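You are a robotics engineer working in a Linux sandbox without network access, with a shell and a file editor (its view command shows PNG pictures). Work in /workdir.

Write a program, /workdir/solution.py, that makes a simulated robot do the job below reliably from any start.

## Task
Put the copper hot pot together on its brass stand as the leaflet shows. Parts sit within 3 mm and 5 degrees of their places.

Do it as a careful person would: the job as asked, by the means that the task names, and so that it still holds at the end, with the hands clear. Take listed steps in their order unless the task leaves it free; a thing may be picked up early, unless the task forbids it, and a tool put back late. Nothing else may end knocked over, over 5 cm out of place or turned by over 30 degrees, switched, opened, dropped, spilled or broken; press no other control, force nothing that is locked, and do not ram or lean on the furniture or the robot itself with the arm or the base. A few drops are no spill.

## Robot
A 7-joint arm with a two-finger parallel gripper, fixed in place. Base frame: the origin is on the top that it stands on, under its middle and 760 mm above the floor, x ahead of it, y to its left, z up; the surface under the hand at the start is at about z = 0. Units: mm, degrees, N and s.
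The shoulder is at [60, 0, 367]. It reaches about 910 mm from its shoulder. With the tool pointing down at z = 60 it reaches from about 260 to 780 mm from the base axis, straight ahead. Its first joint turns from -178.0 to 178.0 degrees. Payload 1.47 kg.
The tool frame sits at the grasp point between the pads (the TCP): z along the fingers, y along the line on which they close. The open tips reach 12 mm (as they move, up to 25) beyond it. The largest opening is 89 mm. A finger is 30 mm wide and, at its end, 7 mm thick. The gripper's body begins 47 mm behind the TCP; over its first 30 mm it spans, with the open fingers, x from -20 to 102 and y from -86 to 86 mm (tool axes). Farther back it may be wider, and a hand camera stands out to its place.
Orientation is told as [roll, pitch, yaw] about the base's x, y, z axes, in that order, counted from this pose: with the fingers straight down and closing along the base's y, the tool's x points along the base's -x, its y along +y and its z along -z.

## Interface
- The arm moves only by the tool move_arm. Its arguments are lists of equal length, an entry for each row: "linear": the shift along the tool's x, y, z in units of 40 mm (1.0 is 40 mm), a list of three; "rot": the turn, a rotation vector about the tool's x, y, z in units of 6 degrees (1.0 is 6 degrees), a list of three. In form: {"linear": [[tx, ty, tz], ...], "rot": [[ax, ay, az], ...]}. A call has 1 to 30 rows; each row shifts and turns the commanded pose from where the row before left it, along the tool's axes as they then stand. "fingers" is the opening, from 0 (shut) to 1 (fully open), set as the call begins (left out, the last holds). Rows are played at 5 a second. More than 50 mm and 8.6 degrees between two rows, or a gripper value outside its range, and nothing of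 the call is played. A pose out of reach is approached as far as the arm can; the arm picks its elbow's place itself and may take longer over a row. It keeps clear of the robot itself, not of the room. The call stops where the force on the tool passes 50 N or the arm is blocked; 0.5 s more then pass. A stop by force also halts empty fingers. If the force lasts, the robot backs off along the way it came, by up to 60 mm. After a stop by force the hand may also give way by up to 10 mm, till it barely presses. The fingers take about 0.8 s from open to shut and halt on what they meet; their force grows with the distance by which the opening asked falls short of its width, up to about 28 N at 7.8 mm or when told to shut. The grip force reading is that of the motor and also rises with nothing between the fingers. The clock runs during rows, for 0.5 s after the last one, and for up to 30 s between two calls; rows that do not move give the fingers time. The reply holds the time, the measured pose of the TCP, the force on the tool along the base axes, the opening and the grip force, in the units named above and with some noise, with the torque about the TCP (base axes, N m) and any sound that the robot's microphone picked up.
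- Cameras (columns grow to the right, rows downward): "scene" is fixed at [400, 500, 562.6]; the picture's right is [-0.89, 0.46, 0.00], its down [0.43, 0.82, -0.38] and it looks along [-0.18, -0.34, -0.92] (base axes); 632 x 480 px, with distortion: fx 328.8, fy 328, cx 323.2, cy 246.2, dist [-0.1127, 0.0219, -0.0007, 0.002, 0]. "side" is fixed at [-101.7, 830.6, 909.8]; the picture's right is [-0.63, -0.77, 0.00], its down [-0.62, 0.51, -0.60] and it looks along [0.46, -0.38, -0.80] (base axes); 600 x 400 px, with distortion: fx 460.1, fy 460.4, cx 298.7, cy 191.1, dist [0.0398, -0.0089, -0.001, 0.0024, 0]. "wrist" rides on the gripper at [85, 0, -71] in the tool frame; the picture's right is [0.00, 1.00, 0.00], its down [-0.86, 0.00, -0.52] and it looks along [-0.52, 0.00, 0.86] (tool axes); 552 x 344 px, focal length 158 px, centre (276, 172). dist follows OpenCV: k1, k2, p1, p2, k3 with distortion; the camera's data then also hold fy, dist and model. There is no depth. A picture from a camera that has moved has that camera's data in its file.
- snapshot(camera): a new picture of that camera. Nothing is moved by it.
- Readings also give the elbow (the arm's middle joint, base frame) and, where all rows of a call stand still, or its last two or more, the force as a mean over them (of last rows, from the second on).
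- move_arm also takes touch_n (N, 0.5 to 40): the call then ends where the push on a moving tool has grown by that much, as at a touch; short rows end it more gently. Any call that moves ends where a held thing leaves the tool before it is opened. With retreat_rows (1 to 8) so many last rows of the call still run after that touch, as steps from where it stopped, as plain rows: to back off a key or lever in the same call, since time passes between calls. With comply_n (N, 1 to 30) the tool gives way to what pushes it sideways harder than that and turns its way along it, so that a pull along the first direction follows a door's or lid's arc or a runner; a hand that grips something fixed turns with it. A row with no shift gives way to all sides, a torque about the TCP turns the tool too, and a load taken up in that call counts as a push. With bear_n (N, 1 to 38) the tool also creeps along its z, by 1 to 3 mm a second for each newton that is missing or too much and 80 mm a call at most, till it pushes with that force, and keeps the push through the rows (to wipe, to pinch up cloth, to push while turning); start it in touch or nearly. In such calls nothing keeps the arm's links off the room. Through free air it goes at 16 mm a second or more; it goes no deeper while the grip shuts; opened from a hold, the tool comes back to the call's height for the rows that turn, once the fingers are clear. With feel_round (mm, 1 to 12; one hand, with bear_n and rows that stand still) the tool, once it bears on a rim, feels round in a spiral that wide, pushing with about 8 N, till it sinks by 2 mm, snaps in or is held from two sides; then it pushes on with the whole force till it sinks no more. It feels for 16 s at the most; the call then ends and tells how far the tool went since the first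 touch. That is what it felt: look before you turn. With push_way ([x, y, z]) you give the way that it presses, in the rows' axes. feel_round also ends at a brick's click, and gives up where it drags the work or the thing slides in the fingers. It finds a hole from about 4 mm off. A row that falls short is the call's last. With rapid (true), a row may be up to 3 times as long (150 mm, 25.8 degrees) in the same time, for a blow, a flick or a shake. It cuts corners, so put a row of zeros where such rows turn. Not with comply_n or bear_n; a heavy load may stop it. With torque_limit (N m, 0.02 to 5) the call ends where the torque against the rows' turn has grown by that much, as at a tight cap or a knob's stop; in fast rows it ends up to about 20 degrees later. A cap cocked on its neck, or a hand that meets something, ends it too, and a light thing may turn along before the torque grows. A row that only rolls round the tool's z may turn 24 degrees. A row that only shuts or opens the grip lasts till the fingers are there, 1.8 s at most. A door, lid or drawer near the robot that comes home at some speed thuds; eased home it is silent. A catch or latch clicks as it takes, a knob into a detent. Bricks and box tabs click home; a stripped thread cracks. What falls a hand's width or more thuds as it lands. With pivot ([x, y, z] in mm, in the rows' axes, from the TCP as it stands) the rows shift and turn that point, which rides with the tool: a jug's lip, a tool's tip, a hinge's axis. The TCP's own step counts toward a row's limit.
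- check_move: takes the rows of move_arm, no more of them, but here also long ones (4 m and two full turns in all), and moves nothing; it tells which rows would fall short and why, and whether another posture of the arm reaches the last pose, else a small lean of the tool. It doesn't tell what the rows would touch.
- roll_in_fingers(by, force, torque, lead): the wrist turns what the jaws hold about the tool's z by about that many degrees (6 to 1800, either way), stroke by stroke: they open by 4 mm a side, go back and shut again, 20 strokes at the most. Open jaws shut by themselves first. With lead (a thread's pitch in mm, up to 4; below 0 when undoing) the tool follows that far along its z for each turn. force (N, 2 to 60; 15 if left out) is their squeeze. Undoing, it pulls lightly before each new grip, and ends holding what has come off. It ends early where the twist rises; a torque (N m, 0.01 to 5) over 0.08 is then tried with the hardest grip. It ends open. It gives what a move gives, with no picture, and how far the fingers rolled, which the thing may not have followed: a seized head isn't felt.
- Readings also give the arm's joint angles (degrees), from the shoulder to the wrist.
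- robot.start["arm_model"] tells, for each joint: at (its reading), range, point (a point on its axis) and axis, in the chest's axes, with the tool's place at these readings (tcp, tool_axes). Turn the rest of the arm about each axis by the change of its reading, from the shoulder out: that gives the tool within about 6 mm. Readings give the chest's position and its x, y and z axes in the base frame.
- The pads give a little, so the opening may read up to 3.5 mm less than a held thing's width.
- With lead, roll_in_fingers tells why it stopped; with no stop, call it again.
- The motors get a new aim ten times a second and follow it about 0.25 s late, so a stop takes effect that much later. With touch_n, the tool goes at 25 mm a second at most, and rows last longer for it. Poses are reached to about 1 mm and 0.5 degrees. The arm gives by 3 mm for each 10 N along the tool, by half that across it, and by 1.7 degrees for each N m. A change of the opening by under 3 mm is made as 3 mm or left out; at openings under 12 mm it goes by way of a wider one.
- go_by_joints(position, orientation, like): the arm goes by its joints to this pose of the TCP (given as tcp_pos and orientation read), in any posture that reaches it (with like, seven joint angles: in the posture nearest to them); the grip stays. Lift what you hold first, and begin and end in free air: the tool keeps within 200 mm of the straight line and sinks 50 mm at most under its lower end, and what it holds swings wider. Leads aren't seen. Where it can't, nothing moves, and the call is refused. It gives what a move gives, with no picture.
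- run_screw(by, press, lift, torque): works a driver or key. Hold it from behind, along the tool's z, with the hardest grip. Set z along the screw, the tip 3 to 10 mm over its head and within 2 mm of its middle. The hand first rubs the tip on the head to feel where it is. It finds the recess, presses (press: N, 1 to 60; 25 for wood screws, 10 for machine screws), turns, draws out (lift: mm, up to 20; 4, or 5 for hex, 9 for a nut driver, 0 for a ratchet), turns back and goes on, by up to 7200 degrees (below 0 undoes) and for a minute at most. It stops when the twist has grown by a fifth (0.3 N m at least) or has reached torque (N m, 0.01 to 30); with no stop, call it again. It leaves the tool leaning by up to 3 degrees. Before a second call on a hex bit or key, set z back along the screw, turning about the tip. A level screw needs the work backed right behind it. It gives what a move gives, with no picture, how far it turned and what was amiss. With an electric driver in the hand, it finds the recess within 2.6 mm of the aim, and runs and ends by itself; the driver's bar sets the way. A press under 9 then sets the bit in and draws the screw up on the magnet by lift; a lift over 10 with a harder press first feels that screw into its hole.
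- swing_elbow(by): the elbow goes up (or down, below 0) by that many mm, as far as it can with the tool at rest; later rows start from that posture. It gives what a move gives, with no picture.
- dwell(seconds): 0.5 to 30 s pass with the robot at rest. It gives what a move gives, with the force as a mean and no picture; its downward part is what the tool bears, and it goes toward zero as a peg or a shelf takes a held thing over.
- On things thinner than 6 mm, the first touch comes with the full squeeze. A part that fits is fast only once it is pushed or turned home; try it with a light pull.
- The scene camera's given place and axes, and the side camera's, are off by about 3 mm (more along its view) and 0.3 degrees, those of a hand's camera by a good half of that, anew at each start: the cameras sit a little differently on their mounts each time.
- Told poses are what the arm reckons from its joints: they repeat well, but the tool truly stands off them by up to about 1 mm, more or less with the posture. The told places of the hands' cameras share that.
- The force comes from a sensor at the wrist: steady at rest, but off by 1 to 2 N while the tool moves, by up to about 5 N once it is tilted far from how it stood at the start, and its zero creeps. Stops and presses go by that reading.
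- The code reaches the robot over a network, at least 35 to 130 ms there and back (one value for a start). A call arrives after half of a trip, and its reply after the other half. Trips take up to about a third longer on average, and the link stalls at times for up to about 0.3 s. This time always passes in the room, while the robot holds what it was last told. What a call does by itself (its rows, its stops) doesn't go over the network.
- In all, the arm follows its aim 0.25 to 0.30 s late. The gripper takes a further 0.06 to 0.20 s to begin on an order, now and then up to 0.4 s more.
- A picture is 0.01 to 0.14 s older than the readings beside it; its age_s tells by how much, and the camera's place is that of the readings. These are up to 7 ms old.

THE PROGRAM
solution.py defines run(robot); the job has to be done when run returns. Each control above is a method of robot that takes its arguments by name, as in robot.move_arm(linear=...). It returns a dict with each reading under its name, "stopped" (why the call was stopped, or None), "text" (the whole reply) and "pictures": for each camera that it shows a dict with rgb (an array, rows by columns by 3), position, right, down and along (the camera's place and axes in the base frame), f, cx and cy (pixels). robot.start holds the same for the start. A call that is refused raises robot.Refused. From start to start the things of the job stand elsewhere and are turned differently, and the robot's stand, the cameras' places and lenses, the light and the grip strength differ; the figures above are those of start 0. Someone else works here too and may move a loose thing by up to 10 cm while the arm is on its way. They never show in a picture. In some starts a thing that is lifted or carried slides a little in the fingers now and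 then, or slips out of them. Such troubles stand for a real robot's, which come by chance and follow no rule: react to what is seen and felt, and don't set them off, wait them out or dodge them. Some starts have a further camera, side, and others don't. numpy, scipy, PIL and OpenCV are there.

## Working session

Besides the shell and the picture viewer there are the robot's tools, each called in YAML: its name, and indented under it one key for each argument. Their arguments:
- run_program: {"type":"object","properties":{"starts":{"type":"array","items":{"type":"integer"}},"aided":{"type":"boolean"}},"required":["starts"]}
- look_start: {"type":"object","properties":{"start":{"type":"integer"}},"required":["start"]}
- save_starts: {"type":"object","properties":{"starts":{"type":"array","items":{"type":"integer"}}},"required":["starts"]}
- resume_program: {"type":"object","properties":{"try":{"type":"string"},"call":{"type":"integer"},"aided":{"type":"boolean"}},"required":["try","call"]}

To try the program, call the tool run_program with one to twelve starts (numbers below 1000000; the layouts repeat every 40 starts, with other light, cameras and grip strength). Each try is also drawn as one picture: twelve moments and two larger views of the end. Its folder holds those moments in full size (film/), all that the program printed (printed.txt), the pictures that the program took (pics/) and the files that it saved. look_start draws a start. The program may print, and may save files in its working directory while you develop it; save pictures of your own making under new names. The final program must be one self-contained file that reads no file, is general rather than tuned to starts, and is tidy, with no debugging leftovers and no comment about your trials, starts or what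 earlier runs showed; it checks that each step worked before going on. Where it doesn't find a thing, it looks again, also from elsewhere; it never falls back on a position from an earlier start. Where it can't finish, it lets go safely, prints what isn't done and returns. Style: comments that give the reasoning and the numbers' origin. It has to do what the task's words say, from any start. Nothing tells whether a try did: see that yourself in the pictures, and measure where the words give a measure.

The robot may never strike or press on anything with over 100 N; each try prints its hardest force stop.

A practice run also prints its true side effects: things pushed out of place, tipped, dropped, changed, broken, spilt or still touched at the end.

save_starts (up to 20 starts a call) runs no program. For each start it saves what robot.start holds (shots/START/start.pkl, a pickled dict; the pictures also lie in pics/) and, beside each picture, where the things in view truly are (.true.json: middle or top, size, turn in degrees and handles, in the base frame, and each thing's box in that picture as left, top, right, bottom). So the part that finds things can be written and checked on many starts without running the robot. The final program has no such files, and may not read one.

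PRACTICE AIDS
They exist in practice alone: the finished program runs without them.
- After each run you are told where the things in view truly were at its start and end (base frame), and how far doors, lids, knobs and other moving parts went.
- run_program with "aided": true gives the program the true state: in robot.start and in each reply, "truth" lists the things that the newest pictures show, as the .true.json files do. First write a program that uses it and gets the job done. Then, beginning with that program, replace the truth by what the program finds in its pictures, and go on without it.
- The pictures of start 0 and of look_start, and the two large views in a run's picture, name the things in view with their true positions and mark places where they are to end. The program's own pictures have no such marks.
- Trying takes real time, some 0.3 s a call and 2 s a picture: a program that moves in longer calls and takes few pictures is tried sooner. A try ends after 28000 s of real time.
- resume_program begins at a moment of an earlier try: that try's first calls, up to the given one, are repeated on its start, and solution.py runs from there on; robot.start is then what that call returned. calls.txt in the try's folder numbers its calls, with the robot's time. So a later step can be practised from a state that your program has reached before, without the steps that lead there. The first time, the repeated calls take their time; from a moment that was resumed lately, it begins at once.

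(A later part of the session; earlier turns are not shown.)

View /workdir/runs/057_start400/film.png

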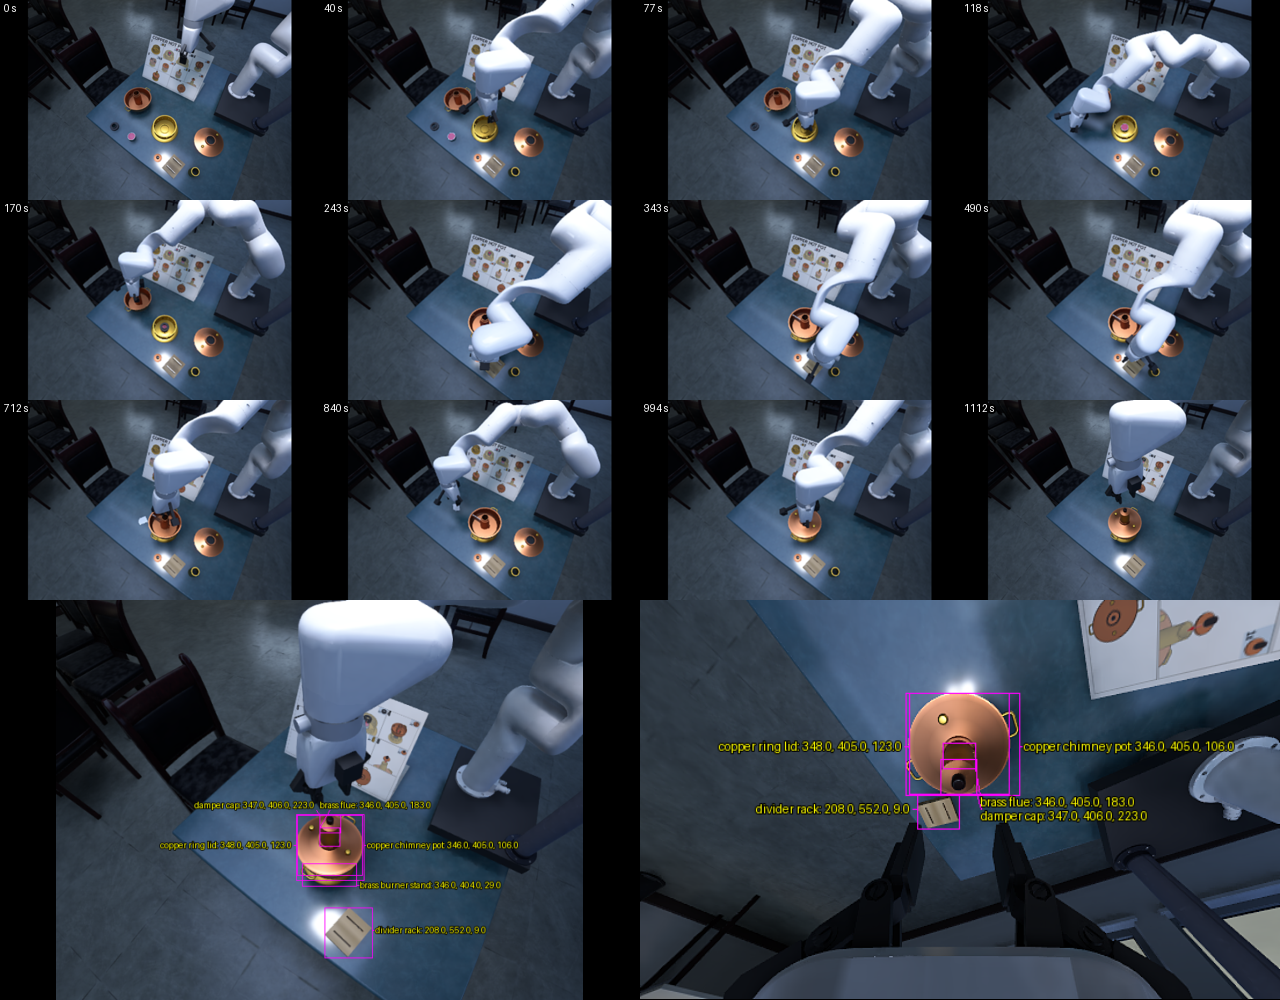

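run_program:
  starts: [412,413,414,415,416,417,418,419,420,421,422,423]

```text
start 412: the program ran to its end; ended at 500 s after 210 calls; force stops 0; side effects: none; picture: runs/058_start412/film.png
truly, at the start (base frame, mm): steel fuel cup middle [680.0, 229.0, 15.0], turned 61.0 degrees; black flame ring middle [746.0, 152.0, 10.0], turned 58.0 degrees; copper chimney pot middle [749.0, -109.0, 56.0], turned 93.0 degrees; steel divider middle [579.0, 272.0, 27.0], turned -62.0 degrees; steel divider middle [537.0, 249.0, 27.0], turned 118.0 degrees; copper ring lid middle [331.0, 290.0, 19.0], turned 126.0 degrees; brass flue middle [494.0, 358.0, 33.0], turned 23.0 degrees; damper cap middle [411.0, 461.0, 15.0], turned 104.0 degrees
truly, at the end (base frame, mm): steel fuel cup middle [602.0, 112.0, 23.0], turned 55.0 degrees; black flame ring middle [602.0, 112.0, 40.0], turned 68.0 degrees; copper chimney pot middle [602.0, 111.0, 106.0], turned 131.0 degrees; steel divider middle [634.0, 73.0, 83.0], turned -49.0 degrees; steel divider middle [570.0, 149.0, 83.0], turned 131.0 degrees; copper ring lid middle [603.0, 112.0, 123.0], turned 131.0 degrees; brass flue middle [603.0, 111.0, 183.0], turned -17.0 degrees; damper cap middle [603.0, 111.0, 223.0], turned 54.0 degrees; brass burner stand middle [601.0, 112.0, 29.0], turned 130.0 degrees; divider rack middle [558.0, 260.0, 9.0], turned 118.0 degrees
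The flue has slid by 2 mm in the fingers.
The cap has slid by 2 mm in the fingers.
The hot pot is put together.

start 413: the program ran to its end; ended at 546 s after 241 calls; force stops 0; side effects: none; picture: runs/058_start413/film.png
truly, at the start (base frame, mm): steel fuel cup middle [623.0, 187.0, 15.0], turned -171.0 degrees; black flame ring middle [676.0, 100.0, 10.0], turned -47.0 degrees; copper chimney pot middle [766.0, -123.0, 56.0], turned 135.0 degrees; steel divider middle [554.0, 237.0, 27.0], turned -50.0 degrees; steel divider middle [517.0, 206.0, 27.0], turned 130.0 degrees; copper ring lid middle [239.0, 140.0, 19.0], turned 105.0 degrees; brass flue middle [477.0, 299.0, 33.0], turned 5.0 degrees; damper cap middle [413.0, 208.0, 15.0], turned 112.0 degrees; divider rack middle [535.0, 222.0, 9.0], turned 130.0 degrees
truly, at the end (base frame, mm): steel fuel cup middle [530.0, 42.0, 23.0], turned 168.0 degrees; black flame ring middle [530.0, 42.0, 40.0], turned 8.0 degrees; copper chimney pot middle [531.0, 42.0, 106.0], turned 131.0 degrees; steel divider middle [564.0, 4.0, 83.0], turned -50.0 degrees; steel divider middle [498.0, 79.0, 83.0], turned 131.0 degrees; copper ring lid middle [532.0, 42.0, 123.0], turned 131.0 degrees; brass flue middle [531.0, 41.0, 183.0], turned -15.0 degrees; damper cap middle [531.0, 41.0, 223.0], turned 92.0 degrees; brass burner stand middle [530.0, 41.0, 29.0], turned 130.0 degrees; divider rack middle [533.0, 220.0, 9.0], turned 130.0 degrees
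The cup has slid by 9 mm in the fingers.
The hot pot is put together.

start 414: the program ran to its end; ended at 523 s after 222 calls; force stops 0; side effects: none; picture: runs/058_start414/film.png
truly, at the start (base frame, mm): steel fuel cup middle [519.0, -516.0, 15.0], turned 157.0 degrees; black flame ring middle [211.0, -391.0, 10.0], turned -5.0 degrees; copper chimney pot middle [333.0, -620.0, 56.0], turned -158.0 degrees; steel divider middle [470.0, -135.0, 27.0], turned -113.0 degrees; steel divider middle [426.0, -117.0, 27.0], turned 67.0 degrees; copper ring lid middle [270.0, -107.0, 19.0], turned -158.0 degrees; brass flue middle [550.0, -293.0, 33.0], turned 108.0 degrees; damper cap middle [462.0, 35.0, 15.0], turned 11.0 degrees; brass burner stand middle [404.0, -346.0, 29.0], turned 85.0 degrees; divider rack middle [448.0, -126.0, 9.0], turned 67.0 degrees; leaflet middle [21.0, -433.0, 133.0], turned 83.0 degrees
truly, at the end (base frame, mm): steel fuel cup middle [405.0, -346.0, 23.0], turned 153.0 degrees; black flame ring middle [405.0, -346.0, 40.0], turned 39.0 degrees; copper chimney pot middle [404.0, -345.0, 106.0], turned -95.0 degrees; steel divider middle [409.0, -294.0, 83.0], turned 85.0 degrees; steel divider middle [400.0, -395.0, 83.0], turned -95.0 degrees; copper ring lid middle [404.0, -345.0, 123.0], turned -96.0 degrees; brass flue middle [405.0, -345.0, 183.0], turned 42.0 degrees; damper cap middle [404.0, -345.0, 223.0], turned -39.0 degrees; brass burner stand middle [404.0, -346.0, 29.0], turned 85.0 degrees; divider rack middle [446.0, -125.0, 9.0], turned 68.0 degrees
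The cup has slid by 2 mm in the fingers.
The lid has slid by 1 mm in the fingers.
The flue has slid by 1 mm in the fingers.
The hot pot is put together.

start 415: the program ran to its end; ended at 538 s after 235 calls; force stops 0; side effects: none; picture: runs/058_start415/film.png
truly, at the start (base frame, mm): steel fuel cup middle [441.0, 556.0, 15.0], turned 27.0 degrees; black flame ring middle [559.0, 574.0, 10.0], turned 50.0 degrees; copper chimney pot middle [516.0, 390.0, 56.0], turned 172.0 degrees; steel divider middle [156.0, 623.0, 27.0], turned -6.0 degrees; steel divider middle [151.0, 576.0, 27.0], turned 174.0 degrees; copper ring lid middle [1.0, 413.0, 19.0], turned -169.0 degrees; brass flue middle [233.0, 313.0, 33.0], turned 5.0 degrees; damper cap middle [67.0, 622.0, 15.0], turned 157.0 degrees; brass burner stand middle [296.0, 454.0, 29.0], turned 175.0 degrees; divider rack middle [153.0, 599.0, 9.0], turned 174.0 degrees; leaflet middle [440.0, 146.0, 133.0], turned 177.0 degrees
truly, at the end (base frame, mm): steel fuel cup middle [297.0, 454.0, 23.0], turned 23.0 degrees; black flame ring middle [297.0, 454.0, 40.0], turned 60.0 degrees; copper chimney pot middle [297.0, 454.0, 106.0], turned 175.0 degrees; steel divider middle [248.0, 458.0, 83.0], turned 176.0 degrees; steel divider middle [348.0, 450.0, 83.0], turned -5.0 degrees; copper ring lid middle [298.0, 454.0, 123.0], turned 175.0 degrees; brass flue middle [296.0, 454.0, 183.0], turned 0.0 degrees; damper cap middle [297.0, 453.0, 223.0], turned 123.0 degrees; brass burner stand middle [296.0, 454.0, 29.0], turned 175.0 degrees; divider rack middle [153.0, 597.0, 9.0], turned 174.0 degrees; leaflet middle [440.0, 146.0, 133.0], turned 177.0 degrees
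Setback with the cap: the arm fell short.
The hot pot is put together.

start 416: the program ran to its end; ended at 505 s after 227 calls; force stops 0; side effects: none; picture: runs/058_start416/film.png
truly, at the start (base frame, mm): steel fuel cup middle [562.0, -452.0, 15.0], turned 56.0 degrees; black flame ring middle [522.0, -608.0, 10.0], turned -144.0 degrees; copper chimney pot middle [334.0, -601.0, 56.0], turned 93.0 degrees; steel divider middle [566.0, -252.0, 27.0], turned -126.0 degrees; steel divider middle [528.0, -224.0, 27.0], turned 54.0 degrees; copper ring lid middle [376.0, -103.0, 19.0], turned 96.0 degrees; brass flue middle [513.0, -61.0, 33.0], turned -13.0 degrees; damper cap middle [514.0, 53.0, 15.0], turned 170.0 degrees; leaflet middle [35.0, -452.0, 133.0], turned 94.0 degrees; brass burner stand middle [404.0, -346.0, 29.0], turned 85.0 degrees
truly, at the end (base frame, mm): steel fuel cup middle [404.0, -346.0, 23.0], turned 51.0 degrees; black flame ring middle [405.0, -346.0, 40.0], turned -133.0 degrees; copper chimney pot middle [404.0, -345.0, 106.0], turned 85.0 degrees; steel divider middle [409.0, -294.0, 83.0], turned 85.0 degrees; steel divider middle [400.0, -394.0, 83.0], turned -96.0 degrees; copper ring lid middle [404.0, -345.0, 123.0], turned 85.0 degrees; brass flue middle [404.0, -345.0, 183.0], turned -50.0 degrees; damper cap middle [403.0, -345.0, 223.0], turned 120.0 degrees; brass burner stand middle [404.0, -346.0, 29.0], turned 85.0 degrees; divider rack middle [545.0, -237.0, 9.0], turned 54.0 degrees
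The hot pot is put together.

start 417: the program ran to its end; ended at 512 s after 216 calls; force stops 0; side effects: none; picture: runs/058_start417/film.png
truly, at the start (base frame, mm): steel fuel cup middle [603.0, -244.0, 15.0], turned 87.0 degrees; black flame ring middle [590.0, -437.0, 10.0], turned -166.0 degrees; copper chimney pot middle [409.0, -551.0, 56.0], turned 37.0 degrees; steel divider middle [609.0, -142.0, 27.0], turned -92.0 degrees; steel divider middle [561.0, -140.0, 27.0], turned 88.0 degrees; copper ring lid middle [363.0, -43.0, 19.0], turned 37.0 degrees; brass flue middle [527.0, -3.0, 33.0], turned 80.0 degrees; damper cap middle [631.0, 8.0, 15.0], turned -174.0 degrees; divider rack middle [585.0, -141.0, 9.0], turned 88.0 degrees
truly, at the end (base frame, mm): steel fuel cup middle [454.0, -296.0, 23.0], turned 82.0 degrees; black flame ring middle [454.0, -296.0, 40.0], turned -171.0 degrees; copper chimney pot middle [455.0, -295.0, 106.0], turned 85.0 degrees; steel divider middle [460.0, -245.0, 83.0], turned 85.0 degrees; steel divider middle [450.0, -344.0, 83.0], turned -95.0 degrees; copper ring lid middle [455.0, -295.0, 123.0], turned 84.0 degrees; brass flue middle [455.0, -296.0, 183.0], turned 43.0 degrees; damper cap middle [456.0, -296.0, 223.0], turned 150.0 degrees; brass burner stand middle [454.0, -296.0, 29.0], turned 85.0 degrees; divider rack middle [585.0, -141.0, 9.0], turned 88.0 degrees; leaflet middle [154.0, -437.0, 133.0], turned 92.0 degrees
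The cup has slid by 1 mm in the fingers.
The ring has slid by 2 mm in the fingers.
The hot pot is put together.

start 418: the program ran to its end; ended at 583 s after 263 calls; force stops 0; side effects: none; picture: runs/058_start418/film.png
truly, at the start (base frame, mm): steel fuel cup middle [848.0, 58.0, 15.0], turned -18.0 degrees; black flame ring middle [743.0, 198.0, 10.0], turned 159.0 degrees; copper chimney pot middle [736.0, -63.0, 56.0], turned 49.0 degrees; steel divider middle [589.0, 336.0, 27.0], turned -34.0 degrees; steel divider middle [562.0, 296.0, 27.0], turned 146.0 degrees; copper ring lid middle [426.0, 215.0, 19.0], turned 142.0 degrees; brass flue middle [343.0, 427.0, 33.0], turned 118.0 degrees; damper cap middle [440.0, 410.0, 15.0], turned 36.0 degrees; leaflet middle [379.0, -206.0, 133.0], turned 144.0 degrees
truly, at the end (base frame, mm): steel fuel cup middle [601.0, 112.0, 23.0], turned -24.0 degrees; black flame ring middle [602.0, 112.0, 40.0], turned 154.0 degrees; copper chimney pot middle [602.0, 111.0, 106.0], turned 131.0 degrees; steel divider middle [569.0, 149.0, 83.0], turned 130.0 degrees; steel divider middle [635.0, 72.0, 83.0], turned -50.0 degrees; copper ring lid middle [602.0, 111.0, 123.0], turned 131.0 degrees; brass flue middle [602.0, 111.0, 183.0], turned 68.0 degrees; damper cap middle [602.0, 111.0, 223.0], turned 0.0 degrees; brass burner stand middle [601.0, 112.0, 29.0], turned 130.0 degrees; divider rack middle [574.0, 315.0, 9.0], turned 146.0 degrees
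The cup has slid by 3 mm in the fingers.
The pot has slid by 2 mm in the fingers.
The hot pot is put together.

start 419: the program ran to its end; ended at 535 s after 232 calls; force stops 0; side effects: none; picture: runs/058_start419/film.png
truly, at the start (base frame, mm): steel fuel cup middle [379.0, 651.0, 15.0], turned -82.0 degrees; black flame ring middle [539.0, 639.0, 10.0], turned 12.0 degrees; copper chimney pot middle [559.0, 447.0, 56.0], turned -95.0 degrees; steel divider middle [221.0, 594.0, 27.0], turned -11.0 degrees; steel divider middle [212.0, 547.0, 27.0], turned 169.0 degrees; copper ring lid middle [31.0, 422.0, 19.0], turned 120.0 degrees; brass flue middle [112.0, 685.0, 33.0], turned 36.0 degrees; damper cap middle [37.0, 644.0, 15.0], turned -169.0 degrees; divider rack middle [216.0, 570.0, 9.0], turned 169.0 degrees; brass burner stand middle [346.0, 504.0, 29.0], turned 175.0 degrees
truly, at the end (base frame, mm): steel fuel cup middle [346.0, 504.0, 23.0], turned -89.0 degrees; black flame ring middle [347.0, 504.0, 40.0], turned 21.0 degrees; copper chimney pot middle [346.0, 505.0, 106.0], turned -5.0 degrees; steel divider middle [297.0, 509.0, 83.0], turned 175.0 degrees; steel divider middle [396.0, 500.0, 83.0], turned -5.0 degrees; copper ring lid middle [346.0, 505.0, 123.0], turned 174.0 degrees; brass flue middle [346.0, 504.0, 183.0], turned -1.0 degrees; damper cap middle [347.0, 504.0, 223.0], turned 156.0 degrees; brass burner stand middle [346.0, 504.0, 29.0], turned 175.0 degrees; divider rack middle [216.0, 568.0, 9.0], turned 169.0 degrees
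The pot has slid by 3 mm in the fingers.
The lid has slid by 6 mm in the fingers.
The flue has slid by 6 mm in the fingers.
The hot pot is put together.

start 420: the program ran to its end; ended at 503 s after 212 calls; force stops 0; side effects: none; picture: runs/058_start420/film.png
truly, at the start (base frame, mm): steel fuel cup middle [747.0, 168.0, 15.0], turned -164.0 degrees; black flame ring middle [820.0, 15.0, 10.0], turned 9.0 degrees; copper chimney pot middle [704.0, -99.0, 56.0], turned -142.0 degrees; steel divider middle [671.0, 286.0, 27.0], turned -69.0 degrees; steel divider middle [626.0, 269.0, 27.0], turned 111.0 degrees; copper ring lid middle [412.0, 229.0, 19.0], turned 113.0 degrees; brass flue middle [446.0, 515.0, 33.0], turned -117.0 degrees; damper cap middle [540.0, 403.0, 15.0], turned 118.0 degrees; brass burner stand middle [601.0, 112.0, 29.0], turned 130.0 degrees; leaflet middle [385.0, -197.0, 133.0], turned 141.0 degrees; divider rack middle [649.0, 278.0, 9.0], turned 111.0 degrees
truly, at the end (base frame, mm): steel fuel cup middle [601.0, 112.0, 23.0], turned -154.0 degrees; black flame ring middle [602.0, 112.0, 40.0], turned 19.0 degrees; copper chimney pot middle [600.0, 113.0, 106.0], turned -50.0 degrees; steel divider middle [568.0, 152.0, 83.0], turned 130.0 degrees; steel divider middle [632.0, 75.0, 83.0], turned -50.0 degrees; copper ring lid middle [601.0, 112.0, 123.0], turned 129.0 degrees; brass flue middle [601.0, 112.0, 183.0], turned -170.0 degrees; damper cap middle [602.0, 112.0, 223.0], turned 83.0 degrees; brass burner stand middle [601.0, 112.0, 29.0], turned 130.0 degrees; divider rack middle [645.0, 277.0, 9.0], turned 113.0 degrees
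The flue has slid by 2 mm in the fingers.
The hot pot is put together.

start 421: the program ran to its end; ended at 553 s after 240 calls; force stops 0; side effects: none; picture: runs/058_start421/film.png
truly, at the start (base frame, mm): steel fuel cup middle [669.0, 129.0, 15.0], turned -105.0 degrees; black flame ring middle [787.0, -48.0, 10.0], turned -63.0 degrees; copper chimney pot middle [640.0, -159.0, 56.0], turned 39.0 degrees; steel divider middle [558.0, 255.0, 27.0], turned -48.0 degrees; steel divider middle [522.0, 223.0, 27.0], turned 132.0 degrees; copper ring lid middle [277.0, 184.0, 19.0], turned 118.0 degrees; brass flue middle [415.0, 266.0, 33.0], turned 134.0 degrees; damper cap middle [356.0, 351.0, 15.0], turned 139.0 degrees; leaflet middle [374.0, -269.0, 133.0], turned 131.0 degrees; brass burner stand middle [530.0, 41.0, 29.0], turned 130.0 degrees
truly, at the end (base frame, mm): steel fuel cup middle [531.0, 41.0, 23.0], turned -110.0 degrees; black flame ring middle [532.0, 42.0, 40.0], turned -55.0 degrees; copper chimney pot middle [531.0, 40.0, 106.0], turned 131.0 degrees; steel divider middle [499.0, 77.0, 83.0], turned 131.0 degrees; steel divider middle [564.0, 2.0, 83.0], turned -49.0 degrees; copper ring lid middle [531.0, 40.0, 123.0], turned 131.0 degrees; brass flue middle [532.0, 40.0, 183.0], turned 119.0 degrees; damper cap middle [532.0, 41.0, 223.0], turned 104.0 degrees; brass burner stand middle [530.0, 41.0, 29.0], turned 130.0 degrees; divider rack middle [539.0, 238.0, 9.0], turned 132.0 degrees; leaflet middle [374.0, -269.0, 133.0], turned 131.0 degrees
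The pot has slid by 8 mm in the fingers.
The hot pot is put together.

start 422: the program ran to its end; ended at 615 s after 250 calls; force stops 0; side effects: none; picture: runs/058_start422/film.png
truly, at the start (base frame, mm): steel fuel cup middle [484.0, 588.0, 15.0], turned 95.0 degrees; black flame ring middle [570.0, 631.0, 10.0], turned 174.0 degrees; copper chimney pot middle [596.0, 460.0, 56.0], turned -90.0 degrees; steel divider middle [241.0, 668.0, 27.0], turned -3.0 degrees; steel divider middle [239.0, 620.0, 27.0], turned 177.0 degrees; copper ring lid middle [98.0, 417.0, 19.0], turned 49.0 degrees; brass flue middle [120.0, 691.0, 33.0], turned -144.0 degrees; damper cap middle [41.0, 590.0, 15.0], turned -171.0 degrees; divider rack middle [240.0, 644.0, 9.0], turned 177.0 degrees; brass burner stand middle [346.0, 504.0, 29.0], turned 175.0 degrees
truly, at the end (base frame, mm): steel fuel cup middle [346.0, 504.0, 23.0], turned 104.0 degrees; black flame ring middle [346.0, 505.0, 40.0], turned 167.0 degrees; copper chimney pot middle [346.0, 505.0, 106.0], turned -5.0 degrees; steel divider middle [297.0, 509.0, 83.0], turned 175.0 degrees; steel divider middle [396.0, 500.0, 83.0], turned -6.0 degrees; copper ring lid middle [347.0, 505.0, 123.0], turned -6.0 degrees; brass flue middle [346.0, 505.0, 183.0], turned -162.0 degrees; damper cap middle [345.0, 505.0, 223.0], turned 154.0 degrees; brass burner stand middle [346.0, 504.0, 29.0], turned 175.0 degrees; divider rack middle [240.0, 645.0, 9.0], turned 177.0 degrees
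The pot has slid by 1 mm in the fingers.
The lid has slid by 5 mm in the fingers.
The hot pot is put together.

start 423: the program ran to its end; ended at 507 s after 211 calls; force stops 0; side effects: none; picture: runs/058_start423/film.png
truly, at the start (base frame, mm): steel fuel cup middle [631.0, 164.0, 15.0], turned 15.0 degrees; black flame ring middle [741.0, 36.0, 10.0], turned -87.0 degrees; copper chimney pot middle [685.0, -174.0, 56.0], turned 135.0 degrees; steel divider middle [516.0, 254.0, 27.0], turned -58.0 degrees; steel divider middle [475.0, 228.0, 27.0], turned 122.0 degrees; copper ring lid middle [292.0, 152.0, 19.0], turned 133.0 degrees; brass flue middle [393.0, 282.0, 33.0], turned 20.0 degrees; damper cap middle [345.0, 414.0, 15.0], turned -10.0 degrees; brass burner stand middle [530.0, 41.0, 29.0], turned 130.0 degrees; divider rack middle [496.0, 241.0, 9.0], turned 122.0 degrees
truly, at the end (base frame, mm): steel fuel cup middle [530.0, 41.0, 23.0], turned 10.0 degrees; black flame ring middle [530.0, 41.0, 40.0], turned -77.0 degrees; copper chimney pot middle [530.0, 42.0, 106.0], turned 129.0 degrees; steel divider middle [498.0, 82.0, 83.0], turned 129.0 degrees; steel divider middle [561.0, 4.0, 83.0], turned -51.0 degrees; copper ring lid middle [530.0, 41.0, 123.0], turned 129.0 degrees; brass flue middle [530.0, 42.0, 183.0], turned -17.0 degrees; damper cap middle [530.0, 43.0, 223.0], turned -61.0 degrees; brass burner stand middle [530.0, 41.0, 29.0], turned 130.0 degrees; divider rack middle [495.0, 241.0, 9.0], turned 122.0 degrees
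The hot pot is put together.
```

```bash
cd /workdir && md5sum solution.py /tmp/final_055.py && python3 -m py_compile solution.py && echo compiled && wc -l solution.py && grep -nE "truth|pickle|open\(" solution.py | head
```

```text
39c47fc3f3e4cac271d6f8841c6bc8e4  solution.py
39c47fc3f3e4cac271d6f8841c6bc8e4  /tmp/final_055.py
compiled
1729 solution.py
```

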